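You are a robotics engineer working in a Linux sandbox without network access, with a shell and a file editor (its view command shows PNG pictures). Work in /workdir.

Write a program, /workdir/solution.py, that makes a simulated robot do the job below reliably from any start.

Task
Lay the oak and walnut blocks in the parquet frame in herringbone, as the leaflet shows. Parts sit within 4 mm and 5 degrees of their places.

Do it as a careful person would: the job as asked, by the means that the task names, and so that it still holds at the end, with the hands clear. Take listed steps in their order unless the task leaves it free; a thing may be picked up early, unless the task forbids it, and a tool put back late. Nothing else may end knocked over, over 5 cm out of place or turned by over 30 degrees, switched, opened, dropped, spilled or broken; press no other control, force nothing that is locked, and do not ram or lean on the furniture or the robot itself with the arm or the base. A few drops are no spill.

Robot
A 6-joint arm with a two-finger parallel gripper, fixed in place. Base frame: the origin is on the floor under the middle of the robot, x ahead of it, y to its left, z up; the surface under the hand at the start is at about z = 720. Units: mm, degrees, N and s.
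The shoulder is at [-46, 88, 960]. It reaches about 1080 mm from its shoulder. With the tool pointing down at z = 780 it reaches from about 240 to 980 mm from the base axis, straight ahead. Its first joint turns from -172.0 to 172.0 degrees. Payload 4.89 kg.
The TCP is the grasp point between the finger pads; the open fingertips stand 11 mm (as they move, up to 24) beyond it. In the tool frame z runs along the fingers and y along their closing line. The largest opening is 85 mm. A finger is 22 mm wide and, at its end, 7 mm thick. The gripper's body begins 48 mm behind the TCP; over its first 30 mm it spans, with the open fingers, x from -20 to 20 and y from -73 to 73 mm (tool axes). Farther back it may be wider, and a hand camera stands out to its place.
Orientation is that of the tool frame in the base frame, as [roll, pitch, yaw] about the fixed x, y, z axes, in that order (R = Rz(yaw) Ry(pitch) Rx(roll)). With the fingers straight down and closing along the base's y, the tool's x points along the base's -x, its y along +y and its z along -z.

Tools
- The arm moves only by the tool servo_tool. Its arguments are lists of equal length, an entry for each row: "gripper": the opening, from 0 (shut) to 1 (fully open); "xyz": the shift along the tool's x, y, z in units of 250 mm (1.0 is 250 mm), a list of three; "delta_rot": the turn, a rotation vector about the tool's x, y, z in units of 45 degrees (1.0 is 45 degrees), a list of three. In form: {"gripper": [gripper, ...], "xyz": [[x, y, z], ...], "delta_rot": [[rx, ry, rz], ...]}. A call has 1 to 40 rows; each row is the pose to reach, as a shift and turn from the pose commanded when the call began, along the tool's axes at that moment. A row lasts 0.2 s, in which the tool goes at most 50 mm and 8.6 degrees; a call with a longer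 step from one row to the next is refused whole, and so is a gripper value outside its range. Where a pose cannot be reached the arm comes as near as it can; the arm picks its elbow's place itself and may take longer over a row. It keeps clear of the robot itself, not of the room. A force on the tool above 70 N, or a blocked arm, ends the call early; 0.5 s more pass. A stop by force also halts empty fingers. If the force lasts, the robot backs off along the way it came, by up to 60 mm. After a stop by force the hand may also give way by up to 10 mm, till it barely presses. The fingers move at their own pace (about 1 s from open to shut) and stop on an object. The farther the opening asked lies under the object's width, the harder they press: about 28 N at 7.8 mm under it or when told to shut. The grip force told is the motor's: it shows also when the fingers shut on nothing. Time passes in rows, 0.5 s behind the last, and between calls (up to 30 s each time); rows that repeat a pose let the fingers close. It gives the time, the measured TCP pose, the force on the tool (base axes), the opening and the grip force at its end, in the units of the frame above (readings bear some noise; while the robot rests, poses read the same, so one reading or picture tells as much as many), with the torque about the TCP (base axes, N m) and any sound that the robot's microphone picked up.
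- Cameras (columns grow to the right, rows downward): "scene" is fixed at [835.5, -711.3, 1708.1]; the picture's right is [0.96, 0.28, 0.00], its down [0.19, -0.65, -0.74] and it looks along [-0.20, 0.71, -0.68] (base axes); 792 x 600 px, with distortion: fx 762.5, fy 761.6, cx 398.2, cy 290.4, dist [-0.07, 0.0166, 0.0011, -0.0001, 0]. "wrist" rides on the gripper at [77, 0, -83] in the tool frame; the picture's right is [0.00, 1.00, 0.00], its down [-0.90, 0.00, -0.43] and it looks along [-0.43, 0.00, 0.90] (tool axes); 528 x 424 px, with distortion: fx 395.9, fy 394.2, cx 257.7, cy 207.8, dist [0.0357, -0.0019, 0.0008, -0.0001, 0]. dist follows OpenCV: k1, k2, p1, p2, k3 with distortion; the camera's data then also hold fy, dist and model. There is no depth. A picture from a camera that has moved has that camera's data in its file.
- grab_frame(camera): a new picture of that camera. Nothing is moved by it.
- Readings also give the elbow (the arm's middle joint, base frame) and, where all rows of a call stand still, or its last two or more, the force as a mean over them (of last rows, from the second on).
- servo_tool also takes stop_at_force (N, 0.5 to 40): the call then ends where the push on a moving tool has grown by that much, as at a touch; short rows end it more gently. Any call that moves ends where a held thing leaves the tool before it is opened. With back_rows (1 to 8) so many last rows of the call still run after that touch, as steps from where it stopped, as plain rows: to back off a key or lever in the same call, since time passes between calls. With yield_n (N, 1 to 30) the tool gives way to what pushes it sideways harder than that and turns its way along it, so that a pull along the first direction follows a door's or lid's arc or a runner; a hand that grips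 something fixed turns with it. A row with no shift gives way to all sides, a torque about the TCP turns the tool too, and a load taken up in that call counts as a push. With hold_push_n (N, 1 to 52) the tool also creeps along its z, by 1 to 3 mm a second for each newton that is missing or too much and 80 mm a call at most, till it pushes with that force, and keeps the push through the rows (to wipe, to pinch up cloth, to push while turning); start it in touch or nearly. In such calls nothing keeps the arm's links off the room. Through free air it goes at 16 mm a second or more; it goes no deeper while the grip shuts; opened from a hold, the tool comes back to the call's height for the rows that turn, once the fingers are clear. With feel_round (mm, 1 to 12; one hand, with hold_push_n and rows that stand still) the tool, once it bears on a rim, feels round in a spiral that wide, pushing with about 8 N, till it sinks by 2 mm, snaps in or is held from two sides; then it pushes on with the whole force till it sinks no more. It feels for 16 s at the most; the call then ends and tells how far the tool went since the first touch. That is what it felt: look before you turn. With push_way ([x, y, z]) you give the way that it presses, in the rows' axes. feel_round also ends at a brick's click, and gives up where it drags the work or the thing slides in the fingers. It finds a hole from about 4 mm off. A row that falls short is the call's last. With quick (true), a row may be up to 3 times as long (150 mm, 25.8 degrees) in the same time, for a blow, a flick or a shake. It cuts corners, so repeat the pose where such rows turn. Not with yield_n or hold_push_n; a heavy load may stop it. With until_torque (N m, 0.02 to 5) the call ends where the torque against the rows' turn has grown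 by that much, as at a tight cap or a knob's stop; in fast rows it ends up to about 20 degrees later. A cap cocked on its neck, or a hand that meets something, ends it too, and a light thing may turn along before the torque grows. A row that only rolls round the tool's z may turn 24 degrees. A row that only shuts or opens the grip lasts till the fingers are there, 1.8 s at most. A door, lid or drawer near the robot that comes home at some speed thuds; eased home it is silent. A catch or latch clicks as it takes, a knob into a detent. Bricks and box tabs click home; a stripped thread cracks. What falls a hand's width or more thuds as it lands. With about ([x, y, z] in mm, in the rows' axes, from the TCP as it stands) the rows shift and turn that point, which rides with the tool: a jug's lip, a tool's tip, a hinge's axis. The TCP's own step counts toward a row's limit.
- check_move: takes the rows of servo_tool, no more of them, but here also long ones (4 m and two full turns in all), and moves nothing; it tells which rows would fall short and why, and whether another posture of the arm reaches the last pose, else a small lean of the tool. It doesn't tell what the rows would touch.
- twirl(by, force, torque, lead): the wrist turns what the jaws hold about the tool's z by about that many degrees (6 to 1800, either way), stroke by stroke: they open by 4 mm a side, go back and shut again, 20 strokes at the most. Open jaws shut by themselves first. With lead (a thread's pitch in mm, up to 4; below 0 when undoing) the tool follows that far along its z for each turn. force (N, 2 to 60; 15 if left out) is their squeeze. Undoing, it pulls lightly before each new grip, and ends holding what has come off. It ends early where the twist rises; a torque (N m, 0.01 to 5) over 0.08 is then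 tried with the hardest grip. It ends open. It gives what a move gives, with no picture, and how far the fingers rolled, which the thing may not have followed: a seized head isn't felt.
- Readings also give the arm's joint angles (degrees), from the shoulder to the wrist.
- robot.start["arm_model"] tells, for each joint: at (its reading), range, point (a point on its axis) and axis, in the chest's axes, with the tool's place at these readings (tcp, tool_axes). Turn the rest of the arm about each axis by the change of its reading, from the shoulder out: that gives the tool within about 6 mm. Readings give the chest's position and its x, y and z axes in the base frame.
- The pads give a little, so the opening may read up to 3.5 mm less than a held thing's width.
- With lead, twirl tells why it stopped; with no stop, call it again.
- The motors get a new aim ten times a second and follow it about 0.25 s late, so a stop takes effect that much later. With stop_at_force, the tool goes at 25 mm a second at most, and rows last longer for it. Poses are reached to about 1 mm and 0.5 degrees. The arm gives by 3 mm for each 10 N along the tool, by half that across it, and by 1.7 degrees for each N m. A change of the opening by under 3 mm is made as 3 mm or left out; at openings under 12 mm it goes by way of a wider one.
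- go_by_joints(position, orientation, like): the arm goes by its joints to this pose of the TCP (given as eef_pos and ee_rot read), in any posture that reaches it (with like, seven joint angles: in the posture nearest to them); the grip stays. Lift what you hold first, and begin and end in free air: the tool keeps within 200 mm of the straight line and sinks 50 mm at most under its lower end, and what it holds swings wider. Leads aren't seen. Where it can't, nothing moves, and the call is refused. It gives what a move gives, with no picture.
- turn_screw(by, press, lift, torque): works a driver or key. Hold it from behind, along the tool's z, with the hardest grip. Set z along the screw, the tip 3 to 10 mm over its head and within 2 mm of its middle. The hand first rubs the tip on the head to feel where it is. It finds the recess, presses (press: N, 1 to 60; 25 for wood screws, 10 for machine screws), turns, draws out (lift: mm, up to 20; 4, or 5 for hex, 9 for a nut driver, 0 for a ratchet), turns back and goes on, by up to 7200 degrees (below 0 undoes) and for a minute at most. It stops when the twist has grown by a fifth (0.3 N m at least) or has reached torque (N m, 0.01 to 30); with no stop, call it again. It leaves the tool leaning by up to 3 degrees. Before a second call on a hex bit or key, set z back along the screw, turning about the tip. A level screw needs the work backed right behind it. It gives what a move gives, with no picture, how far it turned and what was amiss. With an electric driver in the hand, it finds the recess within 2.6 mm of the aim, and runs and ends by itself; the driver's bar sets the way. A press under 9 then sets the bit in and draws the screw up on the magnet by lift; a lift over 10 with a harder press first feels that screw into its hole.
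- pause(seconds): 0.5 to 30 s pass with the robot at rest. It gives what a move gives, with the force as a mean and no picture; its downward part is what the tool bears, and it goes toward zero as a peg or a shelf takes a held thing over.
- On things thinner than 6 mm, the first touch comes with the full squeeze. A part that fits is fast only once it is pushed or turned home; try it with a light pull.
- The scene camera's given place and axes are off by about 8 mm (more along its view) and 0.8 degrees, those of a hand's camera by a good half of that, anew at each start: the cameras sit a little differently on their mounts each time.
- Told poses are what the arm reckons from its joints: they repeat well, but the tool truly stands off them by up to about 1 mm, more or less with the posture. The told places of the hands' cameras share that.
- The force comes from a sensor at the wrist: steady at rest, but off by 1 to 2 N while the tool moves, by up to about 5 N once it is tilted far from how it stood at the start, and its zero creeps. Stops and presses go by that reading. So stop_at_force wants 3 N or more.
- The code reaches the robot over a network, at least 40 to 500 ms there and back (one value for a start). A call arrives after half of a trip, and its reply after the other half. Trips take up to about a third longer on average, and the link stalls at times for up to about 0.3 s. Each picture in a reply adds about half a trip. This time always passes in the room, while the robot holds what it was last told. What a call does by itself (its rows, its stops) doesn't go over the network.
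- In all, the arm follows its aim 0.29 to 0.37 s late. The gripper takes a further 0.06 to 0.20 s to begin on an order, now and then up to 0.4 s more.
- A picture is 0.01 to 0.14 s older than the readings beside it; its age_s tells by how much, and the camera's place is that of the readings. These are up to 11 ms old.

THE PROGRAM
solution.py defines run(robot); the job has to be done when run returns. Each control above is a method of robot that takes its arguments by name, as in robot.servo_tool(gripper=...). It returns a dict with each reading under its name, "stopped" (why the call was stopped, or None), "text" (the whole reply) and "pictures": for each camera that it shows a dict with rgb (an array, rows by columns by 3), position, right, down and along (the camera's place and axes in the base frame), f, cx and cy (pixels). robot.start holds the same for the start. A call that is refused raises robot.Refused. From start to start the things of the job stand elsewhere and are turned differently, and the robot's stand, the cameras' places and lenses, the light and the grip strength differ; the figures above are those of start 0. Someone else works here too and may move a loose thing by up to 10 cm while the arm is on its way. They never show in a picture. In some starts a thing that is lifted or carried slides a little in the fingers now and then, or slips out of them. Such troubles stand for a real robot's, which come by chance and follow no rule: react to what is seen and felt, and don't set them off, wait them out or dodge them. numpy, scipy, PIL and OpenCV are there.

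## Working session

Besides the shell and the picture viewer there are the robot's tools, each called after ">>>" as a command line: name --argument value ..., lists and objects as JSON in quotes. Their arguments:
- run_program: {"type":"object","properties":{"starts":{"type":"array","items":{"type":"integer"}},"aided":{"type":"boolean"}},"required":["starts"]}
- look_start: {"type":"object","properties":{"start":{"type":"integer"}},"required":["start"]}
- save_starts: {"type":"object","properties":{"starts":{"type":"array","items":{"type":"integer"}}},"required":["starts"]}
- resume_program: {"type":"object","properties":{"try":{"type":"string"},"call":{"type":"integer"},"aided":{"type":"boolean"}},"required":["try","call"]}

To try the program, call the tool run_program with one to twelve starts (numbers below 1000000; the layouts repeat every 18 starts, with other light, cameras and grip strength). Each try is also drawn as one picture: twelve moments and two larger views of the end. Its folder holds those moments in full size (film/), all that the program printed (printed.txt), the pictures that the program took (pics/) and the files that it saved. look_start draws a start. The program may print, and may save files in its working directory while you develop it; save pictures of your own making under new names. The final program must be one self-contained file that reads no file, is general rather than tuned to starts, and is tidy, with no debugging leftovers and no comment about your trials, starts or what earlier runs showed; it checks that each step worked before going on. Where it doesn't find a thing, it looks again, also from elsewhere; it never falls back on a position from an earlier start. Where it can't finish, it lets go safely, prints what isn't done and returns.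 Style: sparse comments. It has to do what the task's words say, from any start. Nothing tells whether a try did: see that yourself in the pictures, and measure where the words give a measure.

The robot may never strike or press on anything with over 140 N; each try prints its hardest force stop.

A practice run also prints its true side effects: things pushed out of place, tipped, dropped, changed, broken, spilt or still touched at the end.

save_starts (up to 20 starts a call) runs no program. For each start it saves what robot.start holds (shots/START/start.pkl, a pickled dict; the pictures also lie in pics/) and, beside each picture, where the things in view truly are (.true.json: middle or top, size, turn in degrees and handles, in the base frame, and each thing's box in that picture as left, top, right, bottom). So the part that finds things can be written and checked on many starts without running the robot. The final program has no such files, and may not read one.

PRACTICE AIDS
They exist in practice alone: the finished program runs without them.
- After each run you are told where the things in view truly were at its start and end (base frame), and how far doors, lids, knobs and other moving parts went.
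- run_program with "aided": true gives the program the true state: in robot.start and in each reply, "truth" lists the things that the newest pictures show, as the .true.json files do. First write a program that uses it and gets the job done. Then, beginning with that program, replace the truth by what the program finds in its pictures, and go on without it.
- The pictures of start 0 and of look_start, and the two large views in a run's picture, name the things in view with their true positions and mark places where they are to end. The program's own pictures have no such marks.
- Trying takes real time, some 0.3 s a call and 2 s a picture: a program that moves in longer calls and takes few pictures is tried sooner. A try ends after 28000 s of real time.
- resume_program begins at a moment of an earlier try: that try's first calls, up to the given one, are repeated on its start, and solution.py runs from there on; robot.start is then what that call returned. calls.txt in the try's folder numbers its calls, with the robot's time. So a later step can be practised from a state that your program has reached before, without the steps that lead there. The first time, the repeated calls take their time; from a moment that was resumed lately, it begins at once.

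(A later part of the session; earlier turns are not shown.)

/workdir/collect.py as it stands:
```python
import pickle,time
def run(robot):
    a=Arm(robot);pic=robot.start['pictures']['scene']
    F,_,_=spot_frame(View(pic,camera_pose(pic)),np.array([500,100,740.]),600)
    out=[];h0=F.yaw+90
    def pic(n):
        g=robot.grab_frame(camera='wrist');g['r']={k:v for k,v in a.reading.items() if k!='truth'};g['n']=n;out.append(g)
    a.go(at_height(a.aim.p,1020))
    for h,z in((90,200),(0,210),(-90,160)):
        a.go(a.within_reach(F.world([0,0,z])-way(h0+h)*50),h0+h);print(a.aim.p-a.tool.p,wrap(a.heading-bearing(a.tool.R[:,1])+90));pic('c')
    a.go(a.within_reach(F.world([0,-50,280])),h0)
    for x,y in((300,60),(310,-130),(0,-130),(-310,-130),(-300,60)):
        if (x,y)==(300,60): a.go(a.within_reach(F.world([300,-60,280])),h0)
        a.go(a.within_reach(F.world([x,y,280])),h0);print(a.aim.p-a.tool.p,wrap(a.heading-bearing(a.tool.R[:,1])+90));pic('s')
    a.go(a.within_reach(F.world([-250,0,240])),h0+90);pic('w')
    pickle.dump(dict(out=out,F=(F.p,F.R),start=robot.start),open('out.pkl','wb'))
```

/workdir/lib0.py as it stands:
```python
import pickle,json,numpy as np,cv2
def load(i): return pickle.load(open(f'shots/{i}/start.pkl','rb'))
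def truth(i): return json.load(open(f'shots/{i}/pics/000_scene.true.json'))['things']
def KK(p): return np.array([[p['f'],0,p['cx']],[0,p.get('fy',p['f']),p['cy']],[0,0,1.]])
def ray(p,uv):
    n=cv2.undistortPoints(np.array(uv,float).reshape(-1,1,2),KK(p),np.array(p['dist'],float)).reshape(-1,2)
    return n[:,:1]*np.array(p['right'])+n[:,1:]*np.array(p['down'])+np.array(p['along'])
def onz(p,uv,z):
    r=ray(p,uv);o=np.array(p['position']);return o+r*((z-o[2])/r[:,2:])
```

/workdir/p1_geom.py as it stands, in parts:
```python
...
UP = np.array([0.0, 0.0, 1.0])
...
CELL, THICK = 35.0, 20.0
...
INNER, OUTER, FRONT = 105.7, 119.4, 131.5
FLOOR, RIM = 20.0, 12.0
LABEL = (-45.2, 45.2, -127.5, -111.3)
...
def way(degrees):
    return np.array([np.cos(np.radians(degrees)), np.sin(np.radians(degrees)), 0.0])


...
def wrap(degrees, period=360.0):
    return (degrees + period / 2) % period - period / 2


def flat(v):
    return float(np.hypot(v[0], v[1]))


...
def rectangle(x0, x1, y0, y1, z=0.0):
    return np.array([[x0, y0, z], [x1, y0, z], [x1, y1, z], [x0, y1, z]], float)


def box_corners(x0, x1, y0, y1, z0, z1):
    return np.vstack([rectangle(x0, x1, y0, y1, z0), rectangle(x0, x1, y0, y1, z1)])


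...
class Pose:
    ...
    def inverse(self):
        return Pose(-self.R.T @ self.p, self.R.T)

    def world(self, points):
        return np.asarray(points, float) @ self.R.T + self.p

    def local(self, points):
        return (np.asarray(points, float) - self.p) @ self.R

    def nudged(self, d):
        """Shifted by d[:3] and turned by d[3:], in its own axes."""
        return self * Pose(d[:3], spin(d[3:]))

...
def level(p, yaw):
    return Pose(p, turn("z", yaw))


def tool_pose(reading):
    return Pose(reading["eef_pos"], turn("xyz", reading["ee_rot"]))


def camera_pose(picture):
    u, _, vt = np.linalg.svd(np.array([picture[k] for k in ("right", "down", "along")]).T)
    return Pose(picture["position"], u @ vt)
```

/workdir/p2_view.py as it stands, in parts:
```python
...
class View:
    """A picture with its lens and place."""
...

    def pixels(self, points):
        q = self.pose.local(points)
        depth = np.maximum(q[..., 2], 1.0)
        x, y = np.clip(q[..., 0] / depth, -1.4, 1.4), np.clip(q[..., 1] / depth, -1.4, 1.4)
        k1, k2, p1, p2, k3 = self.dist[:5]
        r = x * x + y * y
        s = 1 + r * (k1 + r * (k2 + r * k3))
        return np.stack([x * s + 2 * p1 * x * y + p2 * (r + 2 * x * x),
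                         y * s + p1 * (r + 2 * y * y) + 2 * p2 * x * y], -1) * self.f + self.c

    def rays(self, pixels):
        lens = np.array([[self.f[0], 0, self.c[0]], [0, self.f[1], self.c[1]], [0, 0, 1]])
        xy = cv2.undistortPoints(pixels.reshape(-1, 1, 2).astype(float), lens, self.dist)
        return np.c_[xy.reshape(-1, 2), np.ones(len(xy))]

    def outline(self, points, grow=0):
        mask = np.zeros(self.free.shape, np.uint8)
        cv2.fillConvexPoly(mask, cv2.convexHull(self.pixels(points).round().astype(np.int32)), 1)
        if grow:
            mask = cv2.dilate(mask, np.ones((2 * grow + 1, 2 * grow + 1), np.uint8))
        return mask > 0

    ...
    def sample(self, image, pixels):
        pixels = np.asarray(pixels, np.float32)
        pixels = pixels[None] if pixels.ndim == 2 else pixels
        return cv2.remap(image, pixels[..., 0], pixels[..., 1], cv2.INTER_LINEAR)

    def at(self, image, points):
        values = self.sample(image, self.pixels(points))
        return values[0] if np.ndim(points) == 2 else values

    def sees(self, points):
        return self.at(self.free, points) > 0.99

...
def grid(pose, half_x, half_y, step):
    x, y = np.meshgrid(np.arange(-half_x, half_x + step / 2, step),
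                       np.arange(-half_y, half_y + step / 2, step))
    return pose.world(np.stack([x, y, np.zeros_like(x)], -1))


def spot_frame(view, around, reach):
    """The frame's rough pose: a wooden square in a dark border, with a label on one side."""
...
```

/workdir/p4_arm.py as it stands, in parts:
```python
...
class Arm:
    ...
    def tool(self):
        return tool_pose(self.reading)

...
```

>>> run_program --starts '[6,9,13,14,16,17]' --aided true

```text
start 6: the program ran to its end; ended at 38 s after 21 calls; force stops 0; side effects: none; picture: runs/006_start6/film.png
truly, at the start (base frame, mm): short oak block middle [266.0, 560.0, 730.0], turned 128.0 degrees; square oak block middle [353.0, 532.0, 730.0], turned 152.0 degrees; long walnut block middle [663.0, 66.0, 730.0], turned 19.0 degrees; long walnut block middle [722.0, 145.0, 730.0], turned -51.0 degrees; long walnut block middle [792.0, 228.0, 730.0], turned 79.0 degrees; short walnut block middle [779.0, -58.0, 730.0], turned 172.0 degrees; square walnut block middle [906.0, 162.0, 730.0], turned 68.0 degrees; square oak block middle [609.0, 572.0, 730.0], turned 33.0 degrees; short oak block middle [596.0, 681.0, 730.0], turned 138.0 degrees; long oak block middle [393.0, 612.0, 730.0], turned -57.0 degrees; long oak block middle [428.0, 444.0, 730.0], turned -39.0 degrees; long oak block middle [519.0, 523.0, 730.0], turned -57.0 degrees; long oak block middle [382.0, 373.0, 730.0], turned -58.0 degrees; square walnut block middle [853.0, 289.0, 730.0], turned -135.0 degrees; short walnut block middle [844.0, 3.0, 730.0], turned -67.0 degrees; long walnut block middle [761.0, 384.0, 730.0], turned 131.0 degrees
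truly, at the end (base frame, mm): short oak block middle [266.0, 560.0, 730.0], turned 128.0 degrees; square oak block middle [353.0, 532.0, 730.0], turned 152.0 degrees; long walnut block middle [663.0, 66.0, 730.0], turned 19.0 degrees; long walnut block middle [722.0, 145.0, 730.0], turned -51.0 degrees; long walnut block middle [792.0, 228.0, 730.0], turned 79.0 degrees; short walnut block middle [779.0, -58.0, 730.0], turned 172.0 degrees; square walnut block middle [906.0, 162.0, 730.0], turned 68.0 degrees; square oak block middle [609.0, 572.0, 730.0], turned 33.0 degrees; short oak block middle [596.0, 681.0, 730.0], turned 138.0 degrees; long oak block middle [393.0, 612.0, 730.0], turned -57.0 degrees; long oak block middle [428.0, 444.0, 730.0], turned -39.0 degrees; long oak block middle [519.0, 523.0, 730.0], turned -57.0 degrees; long oak block middle [382.0, 373.0, 730.0], turned -58.0 degrees; square walnut block middle [853.0, 289.0, 730.0], turned -135.0 degrees; short walnut block middle [844.0, 3.0, 730.0], turned -67.0 degrees; long walnut block middle [761.0, 384.0, 730.0], turned 131.0 degrees
[ 0.05533906 -0.05533906  0.1       ] -0.10017453301381352
[-0.85533906  0.14466094 -0.5       ] -0.00034906709095139377
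[-0.45533906 -0.04466094 -0.5       ] 0.10069813311849884
[-0.24155877  0.29437252 -0.3       ] 0.10017453301375667
[-0.72077939  0.07301628 -0.2       ] 0.10034906549591938
[-0.52388155  0.07611845  0.        ] 0.1001745330137851
[-0.02698372  0.07922061 -0.2       ] 0.1001745330137851
[-0.80562748  0.35844123  0.        ] 0.1001745330137851

start 9: the program ran to its end; ended at 42 s after 21 calls; force stops 0; side effects: none; picture: runs/006_start9/film.png
truly, at the start (base frame, mm): short oak block middle [161.0, 568.0, 730.0], turned -173.0 degrees; square oak block middle [319.0, 747.0, 730.0], turned 163.0 degrees; long walnut block middle [658.0, 113.0, 730.0], turned -39.0 degrees; long walnut block middle [568.0, 106.0, 730.0], turned 145.0 degrees; long walnut block middle [729.0, 177.0, 730.0], turned -136.0 degrees; short walnut block middle [779.0, 273.0, 730.0], turned -18.0 degrees; square walnut block middle [864.0, 51.0, 730.0], turned -173.0 degrees; square oak block middle [265.0, 494.0, 730.0], turned -130.0 degrees; short oak block middle [348.0, 628.0, 730.0], turned 56.0 degrees; long oak block middle [353.0, 322.0, 730.0], turned -41.0 degrees; long oak block middle [371.0, 446.0, 730.0], turned 158.0 degrees; long oak block middle [470.0, 536.0, 730.0], turned -71.0 degrees; long oak block middle [486.0, 687.0, 730.0], turned -103.0 degrees; square walnut block middle [913.0, 252.0, 730.0], turned -123.0 degrees; short walnut block middle [873.0, 147.0, 730.0], turned -57.0 degrees; long walnut block middle [668.0, 12.0, 730.0], turned -36.0 degrees
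truly, at the end (base frame, mm): short oak block middle [161.0, 568.0, 730.0], turned -173.0 degrees; square oak block middle [319.0, 747.0, 730.0], turned 163.0 degrees; long walnut block middle [658.0, 113.0, 730.0], turned -39.0 degrees; long walnut block middle [568.0, 106.0, 730.0], turned 145.0 degrees; long walnut block middle [729.0, 177.0, 730.0], turned -136.0 degrees; short walnut block middle [779.0, 273.0, 730.0], turned -18.0 degrees; square walnut block middle [864.0, 51.0, 730.0], turned -173.0 degrees; square oak block middle [265.0, 494.0, 730.0], turned -130.0 degrees; short oak block middle [348.0, 628.0, 730.0], turned 56.0 degrees; long oak block middle [353.0, 322.0, 730.0], turned -41.0 degrees; long oak block middle [371.0, 446.0, 730.0], turned 158.0 degrees; long oak block middle [470.0, 536.0, 730.0], turned -71.0 degrees; long oak block middle [486.0, 687.0, 730.0], turned -103.0 degrees; square walnut block middle [913.0, 252.0, 730.0], turned -123.0 degrees; short walnut block middle [873.0, 147.0, 730.0], turned -57.0 degrees; long walnut block middle [668.0, 12.0, 730.0], turned -36.0 degrees
[-0.24466094 -0.25533906  0.3       ] 0.00017453301376235686
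[ 0.14466094 -0.05533906  0.1       ] -0.09999999999999432
[ 0.04466094 -0.34466094  0.2       ] 0.0999999999999659
[ 0.05844123 -0.60562748  0.3       ] 0.09999999999999432
[ 0.07922061 -0.02698372  0.3       ] 0.09999999999999432
[ 0.17611845 -0.02388155  0.        ] 0.09999999999999432
[ 0.17301628 -0.22077939  0.2       ] 0.09982546698617512
[-0.20562748 -0.04155877 -0.4       ] 0.0998254669861467

start 13: the program ran to its end; ended at 36 s after 21 calls; force stops 0; side effects: none; picture: runs/006_start13/film.png
truly, at the start (base frame, mm): short oak block middle [399.0, 603.0, 730.0], turned 60.0 degrees; square oak block middle [301.0, 568.0, 730.0], turned 62.0 degrees; long walnut block middle [653.0, 141.0, 730.0], turned 162.0 degrees; long walnut block middle [586.0, 79.0, 730.0], turned -55.0 degrees; long walnut block middle [428.0, 177.0, 730.0], turned 128.0 degrees; short walnut block middle [864.0, 217.0, 730.0], turned -19.0 degrees; square walnut block middle [675.0, 23.0, 730.0], turned 118.0 degrees; square oak block middle [513.0, 702.0, 730.0], turned -128.0 degrees; short oak block middle [231.0, 519.0, 730.0], turned 65.0 degrees; long oak block middle [280.0, 376.0, 730.0], turned -32.0 degrees; long oak block middle [377.0, 439.0, 730.0], turned -41.0 degrees; long oak block middle [409.0, 487.0, 730.0], turned -45.0 degrees; long oak block middle [502.0, 572.0, 730.0], turned -87.0 degrees; square walnut block middle [782.0, 35.0, 730.0], turned 146.0 degrees; short walnut block middle [831.0, 140.0, 730.0], turned -62.0 degrees; long walnut block middle [736.0, 201.0, 730.0], turned -84.0 degrees
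truly, at the end (base frame, mm): short oak block middle [399.0, 603.0, 730.0], turned 60.0 degrees; square oak block middle [301.0, 568.0, 730.0], turned 62.0 degrees; long walnut block middle [653.0, 141.0, 730.0], turned 162.0 degrees; long walnut block middle [586.0, 79.0, 730.0], turned -55.0 degrees; long walnut block middle [428.0, 177.0, 730.0], turned 128.0 degrees; short walnut block middle [864.0, 217.0, 730.0], turned -19.0 degrees; square walnut block middle [675.0, 23.0, 730.0], turned 118.0 degrees; square oak block middle [513.0, 702.0, 730.0], turned -128.0 degrees; short oak block middle [231.0, 519.0, 730.0], turned 65.0 degrees; long oak block middle [280.0, 376.0, 730.0], turned -32.0 degrees; long oak block middle [377.0, 439.0, 730.0], turned -41.0 degrees; long oak block middle [409.0, 487.0, 730.0], turned -45.0 degrees; long oak block middle [502.0, 572.0, 730.0], turned -87.0 degrees; square walnut block middle [782.0, 35.0, 730.0], turned 146.0 degrees; short walnut block middle [831.0, 140.0, 730.0], turned -62.0 degrees; long walnut block middle [736.0, 201.0, 730.0], turned -84.0 degrees
[-0.84466094  0.64466094  0.1       ] -5.684341886080802e-14
[-0.35533906 -0.35533906 -0.3       ] -0.09999999999999432
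[-0.55533906  0.45533906  0.1       ] 0.09965093290904292
[ 0.05844123 -0.00562748  0.2       ] 0.09982546698617512
[-0.42077939  0.47301628 -0.1       ] 0.0999999999999659
[-0.32388155  0.07611845  0.1       ] 0.09982546698617512
[ 0.07301628  0.47922061 -0.4       ] 0.0996509329090145
[-0.30562748  0.05844123 -0.1       ] 0.09982546698617512

start 14: the program ran to its end; ended at 35 s after 21 calls; force stops 0; side effects: none; picture: runs/006_start14/film.png
truly, at the start (base frame, mm): short oak block middle [253.0, 597.0, 730.0], turned -15.0 degrees; square oak block middle [300.0, 450.0, 730.0], turned 0.0 degrees; long walnut block middle [641.0, 151.0, 730.0], turned -56.0 degrees; long walnut block middle [823.0, 101.0, 730.0], turned -153.0 degrees; long walnut block middle [761.0, 208.0, 730.0], turned -12.0 degrees; short walnut block middle [720.0, 63.0, 730.0], turned 130.0 degrees; square walnut block middle [1027.0, 270.0, 730.0], turned 174.0 degrees; square oak block middle [542.0, 732.0, 730.0], turned 71.0 degrees; short oak block middle [394.0, 789.0, 730.0], turned -3.0 degrees; long oak block middle [382.0, 468.0, 730.0], turned -50.0 degrees; long oak block middle [456.0, 554.0, 730.0], turned -28.0 degrees; long oak block middle [349.0, 637.0, 730.0], turned -46.0 degrees; long oak block middle [493.0, 629.0, 730.0], turned -62.0 degrees; square walnut block middle [809.0, 290.0, 730.0], turned 173.0 degrees; short walnut block middle [902.0, 202.0, 730.0], turned 170.0 degrees; long walnut block middle [958.0, 381.0, 730.0], turned 34.0 degrees
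truly, at the end (base frame, mm): short oak block middle [253.0, 597.0, 730.0], turned -15.0 degrees; square oak block middle [300.0, 450.0, 730.0], turned 0.0 degrees; long walnut block middle [641.0, 151.0, 730.0], turned -56.0 degrees; long walnut block middle [823.0, 101.0, 730.0], turned -153.0 degrees; long walnut block middle [761.0, 208.0, 730.0], turned -12.0 degrees; short walnut block middle [720.0, 63.0, 730.0], turned 130.0 degrees; square walnut block middle [1027.0, 270.0, 730.0], turned 174.0 degrees; square oak block middle [542.0, 732.0, 730.0], turned 71.0 degrees; short oak block middle [394.0, 789.0, 730.0], turned -3.0 degrees; long oak block middle [382.0, 468.0, 730.0], turned -50.0 degrees; long oak block middle [456.0, 554.0, 730.0], turned -28.0 degrees; long oak block middle [349.0, 637.0, 730.0], turned -46.0 degrees; long oak block middle [493.0, 629.0, 730.0], turned -62.0 degrees; square walnut block middle [809.0, 290.0, 730.0], turned 173.0 degrees; short walnut block middle [902.0, 202.0, 730.0], turned 170.0 degrees; long walnut block middle [958.0, 381.0, 730.0], turned 34.0 degrees
[-0.24466094 -0.15533906 -0.2       ] 0.10104720499435871
[ 0.04466094 -0.15533906  0.3       ] 0.09982546698617512
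[ 0.14466094 -0.24466094  0.        ] -0.000523596914774771
[ 0.55844123 -0.60562748  0.4       ] 0.09999999999999432
[ 0.27922061 -0.12698372 -0.2       ] 0.09999999999999432
[ 0.27611845 -0.32388155  0.1       ] 0.09999999999999432
[ 0.27301628 -0.52077939  0.3       ] 0.09999999999999432
[-0.10562748  0.05844123  0.1       ] 0.09982546698617512

start 16: the program ran to its end; ended at 35 s after 21 calls; force stops 0; side effects: none; picture: runs/006_start16/film.png
truly, at the start (base frame, mm): short oak block middle [318.0, 454.0, 730.0], turned 21.0 degrees; square oak block middle [424.0, 323.0, 730.0], turned -49.0 degrees; long walnut block middle [628.0, 213.0, 730.0], turned -119.0 degrees; long walnut block middle [858.0, 309.0, 730.0], turned 45.0 degrees; long walnut block middle [734.0, 271.0, 730.0], turned -50.0 degrees; short walnut block middle [700.0, 154.0, 730.0], turned 37.0 degrees; square walnut block middle [730.0, 95.0, 730.0], turned -143.0 degrees; square oak block middle [326.0, 689.0, 730.0], turned -176.0 degrees; short oak block middle [240.0, 716.0, 730.0], turned 1.0 degrees; long oak block middle [477.0, 670.0, 730.0], turned -15.0 degrees; long oak block middle [375.0, 514.0, 730.0], turned -45.0 degrees; long oak block middle [403.0, 589.0, 730.0], turned -63.0 degrees; long oak block middle [452.0, 838.0, 730.0], turned 29.0 degrees; square walnut block middle [978.0, 260.0, 730.0], turned -97.0 degrees; short walnut block middle [845.0, 144.0, 730.0], turned 30.0 degrees; long walnut block middle [835.0, 432.0, 730.0], turned -114.0 degrees
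truly, at the end (base frame, mm): short oak block middle [318.0, 454.0, 730.0], turned 21.0 degrees; square oak block middle [424.0, 323.0, 730.0], turned -49.0 degrees; long walnut block middle [628.0, 213.0, 730.0], turned -119.0 degrees; long walnut block middle [858.0, 309.0, 730.0], turned 45.0 degrees; long walnut block middle [734.0, 271.0, 730.0], turned -50.0 degrees; short walnut block middle [700.0, 154.0, 730.0], turned 37.0 degrees; square walnut block middle [730.0, 95.0, 730.0], turned -143.0 degrees; square oak block middle [326.0, 689.0, 730.0], turned -176.0 degrees; short oak block middle [240.0, 716.0, 730.0], turned 1.0 degrees; long oak block middle [477.0, 670.0, 730.0], turned -15.0 degrees; long oak block middle [375.0, 514.0, 730.0], turned -45.0 degrees; long oak block middle [403.0, 589.0, 730.0], turned -63.0 degrees; long oak block middle [452.0, 838.0, 730.0], turned 29.0 degrees; square walnut block middle [978.0, 260.0, 730.0], turned -97.0 degrees; short walnut block middle [845.0, 144.0, 730.0], turned 30.0 degrees; long walnut block middle [835.0, 432.0, 730.0], turned -114.0 degrees
[0.05533906 0.14466094 0.2       ] -0.09965093450404083
[-0.35533906 -0.05533906 -0.4       ] 0.000523603294681152
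[-0.05533906  0.15533906 -0.2       ] 0.1003490654959478
[0.25844123 0.19437252 0.2       ] 0.0
[-0.22077939 -0.02698372 -0.2       ] 0.0
[ 0.37611845 -0.12388155 -0.3       ] -0.00017453301381920028
[ 0.17301628 -0.02077939 -0.1       ] -0.000174533013847622
[-0.40562748  0.35844123  0.        ] 0.0

start 17: the program ran to its end; ended at 37 s after 21 calls; force stops 0; side effects: none; picture: runs/006_start17/film.png
truly, at the start (base frame, mm): short oak block middle [562.0, 762.0, 730.0], turned 109.0 degrees; square oak block middle [548.0, 519.0, 730.0], turned 99.0 degrees; long walnut block middle [700.0, 142.0, 730.0], turned -55.0 degrees; long walnut block middle [871.0, 17.0, 730.0], turned -150.0 degrees; long walnut block middle [790.0, 264.0, 730.0], turned -144.0 degrees; short walnut block middle [859.0, 177.0, 730.0], turned -19.0 degrees; square walnut block middle [779.0, 49.0, 730.0], turned -145.0 degrees; square oak block middle [489.0, 649.0, 730.0], turned -74.0 degrees; short oak block middle [325.0, 579.0, 730.0], turned 83.0 degrees; long oak block middle [384.0, 466.0, 730.0], turned -61.0 degrees; long oak block middle [866.0, 459.0, 730.0], turned 133.0 degrees; long oak block middle [460.0, 492.0, 730.0], turned -42.0 degrees; long oak block middle [590.0, 637.0, 730.0], turned 56.0 degrees; square walnut block middle [990.0, 173.0, 730.0], turned -126.0 degrees; short walnut block middle [1051.0, 238.0, 730.0], turned -125.0 degrees; long walnut block middle [948.0, 257.0, 730.0], turned 32.0 degrees
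truly, at the end (base frame, mm): short oak block middle [562.0, 762.0, 730.0], turned 109.0 degrees; square oak block middle [548.0, 519.0, 730.0], turned 99.0 degrees; long walnut block middle [700.0, 142.0, 730.0], turned -55.0 degrees; long walnut block middle [871.0, 17.0, 730.0], turned -150.0 degrees; long walnut block middle [790.0, 264.0, 730.0], turned -144.0 degrees; short walnut block middle [859.0, 177.0, 730.0], turned -19.0 degrees; square walnut block middle [779.0, 49.0, 730.0], turned -145.0 degrees; square oak block middle [489.0, 649.0, 730.0], turned -74.0 degrees; short oak block middle [325.0, 579.0, 730.0], turned 83.0 degrees; long oak block middle [384.0, 466.0, 730.0], turned -61.0 degrees; long oak block middle [866.0, 459.0, 730.0], turned 133.0 degrees; long oak block middle [460.0, 492.0, 730.0], turned -42.0 degrees; long oak block middle [590.0, 637.0, 730.0], turned 56.0 degrees; square walnut block middle [990.0, 173.0, 730.0], turned -126.0 degrees; short walnut block middle [1051.0, 238.0, 730.0], turned -125.0 degrees; long walnut block middle [948.0, 257.0, 730.0], turned 32.0 degrees
[-0.24466094  0.44466094 -0.2       ] 0.0
[-0.05533906 -0.05533906 -0.4       ] -0.20017453301380783
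[0.04466094 0.15533906 0.        ] 0.0
[ 0.21369994 -0.45017882 -0.1       ] -0.19999999999998863
[-0.02077939  0.17301628 -0.5       ] -0.19999999999998863
[ 0.37611845  0.07611845 -0.2       ] -0.19999999999998863
[ 0.17301628 -0.42077939  0.        ] -0.19982546698619785
[-0.40562748  0.45844123  0.5       ] -0.19999999999998863
```

```bash
cd /workdir
python3 -c "
import pickle,cv2,numpy as np,glob
rows=[]
for f in sorted(glob.glob('runs/*/out.pkl'))[3:]:
    o=pickle.load(open(f,'rb'))['out'];print(f)
    rows.append(np.hstack([cv2.resize(o[k]['pictures']['wrist']['rgb'],None,fx=.6,fy=.6,interpolation=cv2.INTER_AREA) for k in (3,4,5,7,8)]))
cv2.imwrite('v/a.png',np.vstack(rows)[:,:,::-1])
"
```

```text
runs/005_start2/out.pkl
runs/006_start13/out.pkl
runs/006_start14/out.pkl
runs/006_start16/out.pkl
runs/006_start17/out.pkl
runs/006_start6/out.pkl
runs/006_start9/out.pkl
```

View /workdir/v/a.png

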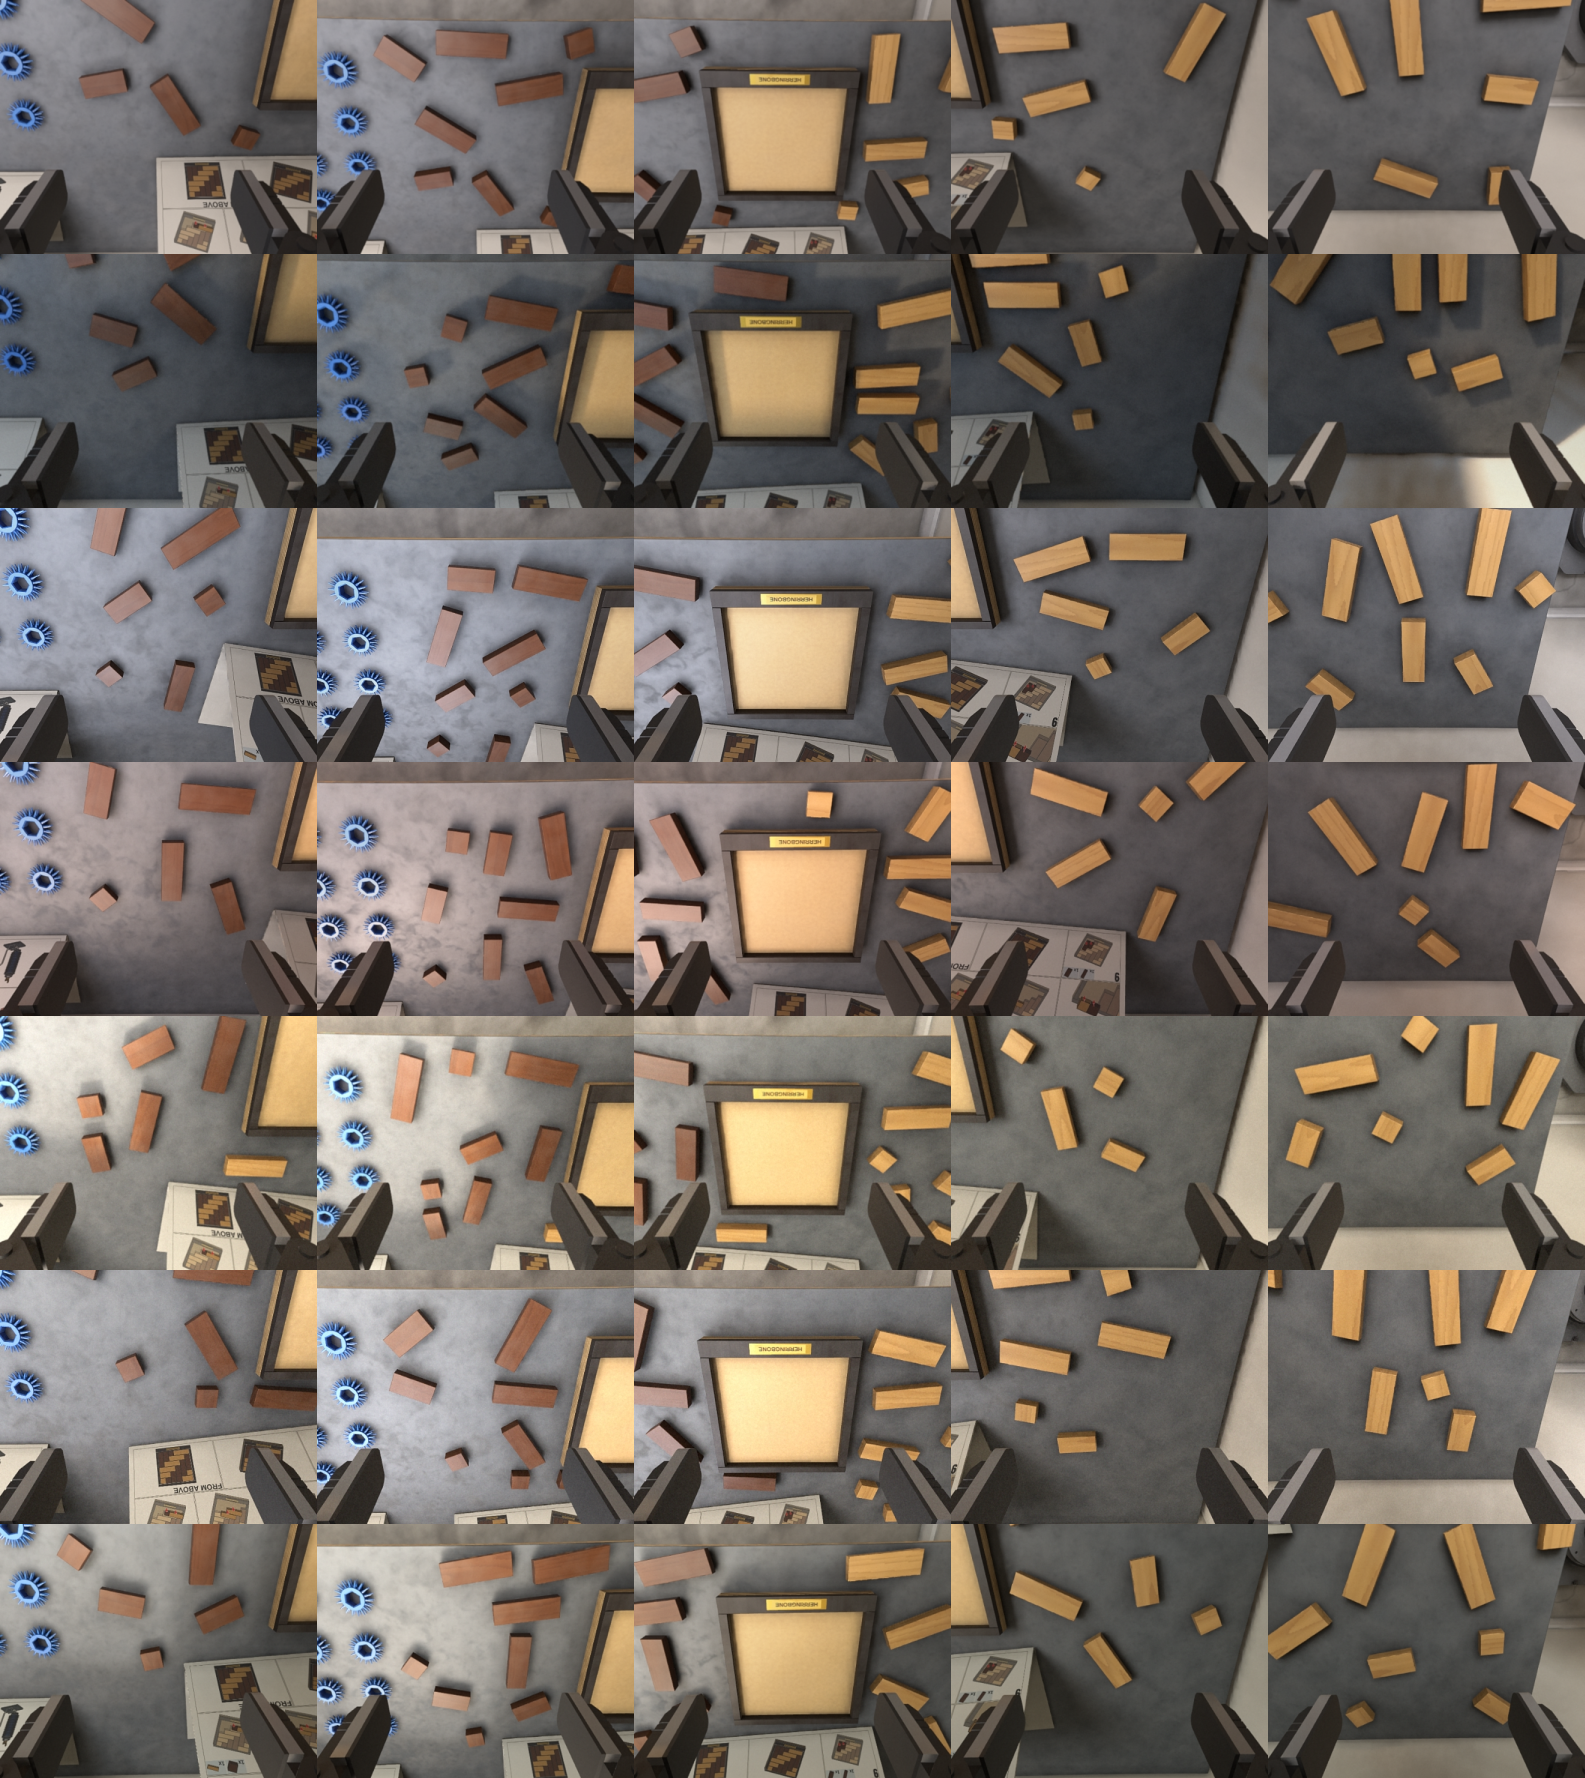

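```bash
cd /workdir; python3 - <<'E'
s=open('p2_view.py').read()
s=s.replace('''    def pixels(self, points):
        q = self.pose.local(points)
        depth''','''    def pixels(self, points):
        return self.project(self.pose.local(points))

    def project(self, q):
        depth''')
a=s.index('    def rays(');b=s.index('    def outline')
s=s[:a]+s[b:]
open('p2_view.py','w').write(s)
E
cat > p3_find.py <<'E'

def search(score, spread, count=3000):
    """The unknowns, within their spread about zero, that score best."""
    random = np.random.default_rng(0)
    spread = np.asarray(spread, float)
    tries = random.uniform(-1, 1, (count, len(spread))) * spread
    tries[:count // 3] /= 3
    for size in (0.1, 0.04, 0.015):
        best = tries[np.argsort(score(tries))[-20:]]
        tries = np.repeat(best, 25, 0)
        tries = np.vstack([best, tries + random.normal(size=tries.shape) * spread * size])
    scores = score(tries)
    return tries[scores.argmax()], float(scores.max())


def trace_edges(view, edges, place, x, offsets):
    """Contrast across the expected edges, and how each unknown shifts them in the picture."""
    pose, points, tangents, signs = place(x), [], [], []
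    for a, b, sign in edges:
        ends = view.project(pose.world([a, b]))
        count = int(np.clip(np.linalg.norm(ends[1] - ends[0]) / 9, 2, 30))
        points += list(a + np.outer(0.06 + 0.88 * (np.arange(count) + 0.5) / count, b - a))
        tangents += [(b - a) / np.linalg.norm(b - a)] * count
        signs += [sign] * count
    points, signs = np.array(points), np.array(signs)
    pixels = view.project(pose.world(points))
    along = view.project(pose.world(points + tangents)) - pixels
    along /= np.linalg.norm(along, axis=1)[:, None] + 1e-9
    across = along[:, ::-1] * [1, -1]
    shifts = np.array([((view.project(place(x + d).world(points)) - pixels) * across).sum(1) / 0.01
                       for d in np.eye(len(x)) * 0.01]).T
    comb = pixels[:, None] + np.r_[offsets[0] - 1, offsets[0] - 0.5, offsets, offsets[-1] + 0.5,
                                   offsets[-1] + 1][None, :, None] * across[:, None]
    profile = np.mean([view.sample(view.rgb, comb + k * along[:, None]) for k in range(-3, 4)], 0)
    step = (profile[:, 4:] - profile[:, :-4]) / (profile.mean((1, 2))[:, None, None] + 40)
    grey = step.mean(2)
    tint = np.linalg.norm(step - grey[..., None], axis=2)
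    contrast = np.where(signs[:, None] > 0, np.maximum(step[..., :2].mean(2), 0), np.hypot(grey, 1.3 * tint))
    free = view.sample(view.free, comb[:, 2:-2]) > 0.99
    seen = free[:, np.abs(offsets) <= 2].all(1)
    return (contrast * free)[seen], shifts[seen]


def fit_edges(sights, spread, reach):
    """Lays known edges on pictures.

    A sight is (view, edges, place): place(x) is the thing's pose in the camera for unknowns x.
    Gives x, the share of the edges that is found there, and how sure each unknown is.
    """
    spread = np.asarray(spread, float)
    x = np.zeros(len(spread))
    for radius in (reach, 4, 3):
        offsets = np.arange(-radius, radius + 0.1, 0.5)
        contrast, shifts = map(np.vstack, zip(*(trace_edges(*s, x, offsets) for s in sights)))
        rows = np.arange(len(contrast))
        if len(rows) < 6:
            return x, 0.0, spread
        if radius > 4:
            strength = cv2.GaussianBlur(contrast / (contrast + 0.1), (7, 1), 1.5)
            strength = np.pad(strength, ((0, 0), (1, 1)), constant_values=np.median(strength))

            def score(tries):
                column = np.clip(np.rint(2 * (tries @ shifts.T + radius)) + 1, 0, len(offsets) + 1)
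                return strength[rows, column.astype(int)].mean(1) - 0.01 * ((tries / spread) ** 2).mean(1)

            x = search(score, spread)[0]
            continue
        peak = np.clip((contrast * np.exp(-(offsets / radius) ** 2)).argmax(1), 1, len(offsets) - 2)
        low, top, high = (contrast[rows, peak + k] for k in (-1, 0, 1))
        found = offsets[peak] + np.clip(0.25 * (high - low) / np.maximum(2 * top - low - high, 1e-4), -0.6, 0.6)
        clear = np.clip((top - 0.025) / 0.06, 0, 1)
        d = np.zeros(len(x))
        for scale in (2.0, 1.0, 0.7, 0.7):
            weight = clear / (1 + ((found - shifts @ d) / scale) ** 2)
            normal = shifts.T @ (shifts * weight[:, None]) + np.diag(spread ** -2)
            d = np.linalg.solve(normal, shifts.T @ (weight * found) - x / spread ** 2)
        x = x + d
    share = float(np.mean((np.abs(found - shifts @ d) < 1.3) * clear))
    return x, share, np.sqrt(np.diag(np.linalg.inv(normal)))


def frame_edges(frame, eye):
    """The frame's edges that stand out when seen from there; 1 marks dark to light going inward."""
    eye, edges = frame.local(eye), []
    floor = rectangle(-INNER, INNER, -INNER, INNER)
    outer = rectangle(-OUTER, OUTER, -FRONT, OUTER, RIM)
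    label = rectangle(*LABEL, RIM + 0.7)
    for k in range(4):
        inward = way(90 * k + 90)
        lift = 0 if (eye - floor[k]) @ inward > 0 else (RIM - 0.5) * UP
        edges.append((floor[k] + lift, floor[(k + 1) % 4] + lift, 1))
        edges.append((label[k], label[(k + 1) % 4], 1))
        if (eye - outer[k]) @ inward > 0:
            edges.append((outer[k], outer[(k + 1) % 4], 0))
    return edges


def slid(pose, x):
    return pose.nudged([x[0], x[1], 0, 0, 0, x[2]])


def fit_frame(views, frame, spread=(3, 3, 1)):
    sights = [(v, frame_edges(frame, v.pose.p), lambda x, v=v: v.pose.inverse() * slid(frame, x))
              for v in views]
    x, share, doubt = fit_edges(sights, spread, 12)
    return slid(frame, x), share, doubt


def calibrate(views, frame, mount):
    """The frame's pose and the camera's true mount, from views with the hand turned different ways."""
    rough = [spot_frame(v, frame.p, 60)[0] for v in views]
    system = np.vstack([np.c_[np.eye(2), -v.tool.R[:2, :2]] for v in views])
    x = np.linalg.lstsq(system, np.concatenate([r.p[:2] for r in rough]), rcond=None)[0]
    frame = level([x[0], x[1], frame.p[2]], frame.yaw + np.median([wrap(r.yaw - frame.yaw, 90) for r in rough]))
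    mount = Pose(mount.p + [x[2], x[3], 0], mount.R)
    for spread, reach in (([4, 4, 7, 0.8, 0.8, 0.8, 3, 3, 2], 14), ([2, 2, 2, 0.4, 0.4, 0.4, 1, 1, 0.4], 5)):
        sights = [(v, frame_edges(frame, (v.tool * mount).p),
                   lambda x, v=v: (v.tool * mount.nudged(x[:6])).inverse() * slid(frame, x[6:]))
                  for v in views]
        x, share, _ = fit_edges(sights, spread, reach)
        frame, mount = slid(frame, x[6:]), mount.nudged(x[:6])
    return frame, mount, share


class Block:
    """A block's own x runs along its length, its z through its thickness."""

    def __init__(self, wood, cells, pose, share=0.0):
        self.wood, self.cells, self.pose, self.share = wood, cells, pose, share
        self.half = np.array([cells * CELL, CELL, THICK]) / 2

    def __repr__(self):
        return f"{('square', 'short', 'long')[self.cells - 1]} {self.wood} block"

    def corners(self, margin=0.0):
        x, y, z = self.half + margin
        return self.pose.world(box_corners(-x, x, -y, y, -z, z))

    def footprint(self):
        return cv2.convexHull(self.corners()[:, :2].astype(np.float32))[:, 0].astype(float)

    def edges(self, eye):
        eye, edges = self.pose.local(eye), []
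        half = self.half - 0.2
        for axis in range(3):
            i, j = (axis + 1) % 3, (axis + 2) % 3
            for si, sj in ((1, 1), (1, -1), (-1, 1), (-1, -1)):
                if max(si * eye[i] - half[i], sj * eye[j] - half[j]) > 0.08 * np.linalg.norm(eye):
                    a = np.zeros(3)
                    a[i], a[j] = si * half[i], sj * half[j]
                    edges.append((a - np.eye(3)[axis] * half, a + np.eye(3)[axis] * half, 0))
        return edges

    def fitted(self, views, spread, reach):
        """The block as its edges show it; spread is how far each of its six freedoms may be off."""
        spread = np.maximum(spread, 1e-3)
        sights = [(v, self.edges(v.pose.p), lambda x, v=v: v.pose.inverse() * self.pose.nudged(x))
                  for v in views]
        x, share, _ = fit_edges(sights, spread, reach)
        return Block(self.wood, self.cells, self.pose.nudged(x), share)

    def in_view(self, view):
        return float(view.sees(self.corners()).mean())

    def tone(self, view):
        """The colour of the block's face, as in View.colour."""
        face = grid(self.pose, self.half[0] - 5, self.half[1] - 5, 4.0).reshape(-1, 3)
        return np.median(view.at(view.colour, face), 0)


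def wood_of(tone):
    return "oak" if tone[1] > 0.9 * tone[0] else "walnut"


def find_blocks(view, frame, hidden=()):
    """The blocks that lie flat on the table and are wholly in view."""
    table, step = frame.p[2] - FLOOR, 1.5
    wood = view.wood()
    for corners in hidden:
        wood[view.outline(corners, 1)] = 0
    middle = view.pose.p + view.pose.R[:, 2] * (table - view.pose.p[2]) / view.pose.R[2, 2]
    size = min(450.0, 1.3 * (view.pose.p[2] - table))
    points = grid(level(middle, 0), size, size, step)
    # Only where a block stands is there wood in the picture at every height.
    solid = np.min([view.at(wood, points + z * UP) for z in (2, 10, 19)], 0)
    solid *= view.at(view.free, points + 19 * UP)
    mask = cv2.morphologyEx((solid > 0.5).astype(np.uint8), cv2.MORPH_OPEN, np.ones((5, 5), np.uint8))
    blocks = []
    for contour in cv2.findContours(mask, cv2.RETR_EXTERNAL, cv2.CHAIN_APPROX_NONE)[0]:
        (u, v), (length, width), yaw = cv2.minAreaRect(contour)
        if length < width:
            length, width, yaw = width, length, yaw + 90
        if cv2.contourArea(contour) * step ** 2 < 500 or width * step > 60 or length * step > 135:
            continue
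        pose = level(points[0, 0] + [u * step, v * step, THICK / 2], yaw)
        cells = int(np.clip(round(length * step / CELL - 0.1), 1, 3))
        block = Block(None, cells, pose).fitted([view], [5, 5, 0, 0, 0, 24 / cells], 14)
        block.wood = wood_of(block.tone(view))
        if block.share > 0.5 and block.in_view(view) > 0.99:
            blocks.append(block)
    return blocks

E
cat p1_geom.py p2_view.py p3_find.py p4_arm.py > S.py
cat > ds.py <<'E'
from S import *
import pickle,glob,time
def load(f):
    d=pickle.load(open(f,'rb'));o=d['out'];st=d['start']
    m0=tool_pose(st).inverse()*camera_pose(st['pictures']['wrist'])
    def mk(g,m): t=tool_pose(g['r']);return View(g['pictures']['wrist'],t*m,t,g['r']['grip_width'])
    t=time.time()
    F,m,sh=calibrate([mk(g,m0) for g in o[:3]],Pose(*d['F']),m0)
    e=m0.inverse()*m
    T={}
    for g in o+[st]:
        for x in g['truth']: T[tuple(x['centre'])]=x
    print(f[5:-8],F.p.round(1),round(F.yaw,2),'share %.2f'%sh,m.p.round(1),Rotation.from_matrix(e.R).as_rotvec(degrees=True).round(2),'%.1fs'%(time.time()-t))
    return F,[mk(g,m) for g in o],list(T.values())
FILES=sorted(glob.glob('runs/00[56]*/out.pkl'))
def hull(F): return F.world(box_corners(-OUTER,OUTER,-FRONT,OUTER,-FLOOR,RIM))
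E
cat > t2.py <<'E'
from ds import *
rows=[]
for f in FILES:
    F,V,T=load(f)
    print('  per view',[((lambda r:(F.local(r[0].p)[:2].round(1).tolist(),round(r[0].yaw-F.yaw,2),round(r[1],2)))(fit_frame([v],F))) for v in (V[0],V[1],V[2],V[5])])
    got={};E=[];bad=[];row=[]
    for k,v in enumerate(V):
        im=v.rgb.copy()*(.6+.4*v.free[...,None]);im[...,2]=np.maximum(im[...,2],v.wood()*255)
        for b in find_blocks(v,F,[hull(F)]):
            j=int(np.argmin([flat(b.pose.p-t['centre']) for t in T]));t=T[j];d=flat(b.pose.p-t['centre']);a=wrap(b.pose.yaw-t['yaw'],90 if b.cells==1 else 180)
            ok=d<5 and t['name']==repr(b) and abs(a)<4
            if ok: got[j]=got.get(j,0)+1;E.append((d,abs(a),b.share))
            else: bad.append((k,repr(b),t['name'],round(d),round(a),round(b.share,2)))
            cv2.polylines(im,[v.pixels(b.corners()[4:]).round().astype(np.int32)],True,(0,255,0) if ok else (255,0,0))
        if k in (3,4,5,6,7): row.append(cv2.resize(im,None,fx=.6,fy=.6,interpolation=cv2.INTER_AREA))
    rows.append(np.hstack(row));E=np.array(E)
    print('  found',len(got),'missing',[(t['name'],F.local(t['centre'])[:2].round().tolist()) for j,t in enumerate(T) if j not in got and 'block' in t['name']],'err',E.mean(0).round(2),E.max(0).round(2),E[:,2].min().round(2),'bad',bad)
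cv2.imwrite('v/a.png',np.vstack(rows)[:,:,::-1].astype('u1'))
E
time python3 t2.py
```

```text
005_start2 [635.4 423.5 740. ] -45.33 share 0.97 [ 80.    2.4 -85.4] [0.06 0.18 0.09] 0.4s
  per view [([-0.2, 0.0], 0.06, 0.99), ([0.0, -0.1], 0.06, 0.95), ([0.0, 0.0], -0.05, 1.0), ([0.6, 0.1], 0.08, 1.0)]
  found 16 missing [] err [1.27 0.66 0.97] [2.88 1.84 1.  ] 0.86 bad [(0, 'square oak block', 'long oak block', 36, 1, 0.61), (1, 'short oak block', 'long oak block', 18, -1, 0.86), (2, 'square walnut block', 'long walnut block', 36, 1, 0.56)]
006_start13 [528.4 316.6 740. ] -45.2 share 0.94 [ 79.9  -2.6 -86.5] [-0.3  -0.11  0.04] 0.4s
  per view [([0.3, -0.1], 0.07, 0.86), ([0.1, 0.1], -0.03, 0.98), ([-0.1, -0.1], -0.09, 0.99), ([0.2, -0.5], -0.01, 0.99)]
  found 16 missing [] err [1.11 0.5  0.97] [2.42 1.8  1.  ] 0.78 bad [(5, 'square walnut block', 'long walnut block', 34, 0, 0.8), (6, 'square oak block', 'square oak block', 2, -5, 0.89), (8, 'short oak block', 'long oak block', 17, 0, 0.84)]
006_start14 [599.5 387.1 740. ] -44.99 share 0.99 [ 79.4  -1.7 -72.8] [ 0.04 -0.05 -0.11] 0.4s
  per view [([-0.0, -0.2], 0.03, 0.99), ([0.2, 0.1], 0.01, 0.97), ([-0.1, -0.0], -0.04, 1.0), ([0.2, -0.0], 0.03, 0.99)]
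  found 16 missing [] err [0.81 0.38 0.96] [1.79 1.36 1.  ] 0.75 bad [(0, 'square oak block', 'long oak block', 37, 0, 0.72), (0, 'short oak block', 'long oak block', 18, 0, 0.84), (1, 'square oak block', 'long oak block', 35, 0, 0.71), (1, 'short oak block', 'long walnut block', 155, 90, 0.78), (5, 'short walnut block', 'long walnut block', 10, 0, 0.74)]
006_start16 [563.8 422.9 740. ] -44.58 share 0.95 [ 84.3  -2.4 -82.6] [-0.52 -0.17 -0.03] 0.4s
  per view [([-0.0, -0.0], 0.09, 0.95), ([0.0, -0.0], -0.03, 0.92), ([0.0, -0.0], -0.05, 0.97), ([-0.5, -0.5], 0.01, 0.97)]
  found 16 missing [] err [1.32 0.63 0.97] [3.2  2.97 1.  ] 0.79 bad [(1, 'square walnut block', 'long walnut block', 26, 0, 0.54), (2, 'square walnut block', 'long walnut block', 36, 1, 0.82), (5, 'short oak block', 'long walnut block', 182, 64, 0.78), (7, 'square oak block', 'long oak block', 141, -16, 0.57)]
006_start17 [669.3 387.5 740. ] -45.29 share 0.96 [ 80.6  -0.7 -91.7] [0.73 0.33 0.33] 0.4s
  per view [([-0.2, -0.1], 0.03, 0.99), ([0.1, 0.0], 0.08, 0.9), ([-0.1, -0.0], -0.12, 1.0), ([0.2, -0.4], -0.02, 0.98)]
  found 16 missing [] err [1.19 0.61 0.95] [2.87 1.7  1.  ] 0.77 bad [(5, 'short walnut block', 'long walnut block', 19, -1, 0.88)]
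006_start6 [599.4 316.3 740. ] -45.28 share 0.92 [ 77.3  -0.8 -75.9] [-0.07  0.28  0.24] 0.4s
  per view [([0.1, -0.1], 0.02, 0.85), ([-0.0, 0.1], 0.04, 0.94), ([-0.1, -0.1], -0.04, 0.98), ([0.2, -0.2], 0.02, 0.99)]
  found 16 missing [] err [1.1  0.46 0.94] [2.92 2.13 1.  ] 0.72 bad [(5, 'square walnut block', 'long walnut block', 37, 1, 0.78), (5, 'short walnut block', 'long walnut block', 9, 0, 0.76), (8, 'short oak block', 'long oak block', 17, 0, 0.85), (8, 'short oak block', 'long oak block', 10, 0, 0.69)]
006_start9 [564. 353. 740.] -44.49 share 0.94 [ 80.2  -1.9 -82.5] [-0.92  0.23  0.27] 0.4s
  per view [([0.0, -0.0], 0.13, 0.96), ([-0.0, 0.0], -0.02, 0.87), ([-0.0, -0.0], -0.03, 1.0), ([-0.2, 0.0], 0.1, 0.95)]
  found 16 missing [] err [1.52 0.65 0.97] [3.26 2.72 1.  ] 0.8 bad [(1, 'square oak block', 'long oak block', 180, 31, 0.61), (3, 'short walnut block', 'long walnut block', 18, 1, 0.85), (5, 'square oak block', 'long oak block', 179, -5, 0.53), (7, 'square oak block', 'long oak block', 183, 5, 0.78)]
real	0m10.400s
user	0m18.247s
sys	0m0.294s
```

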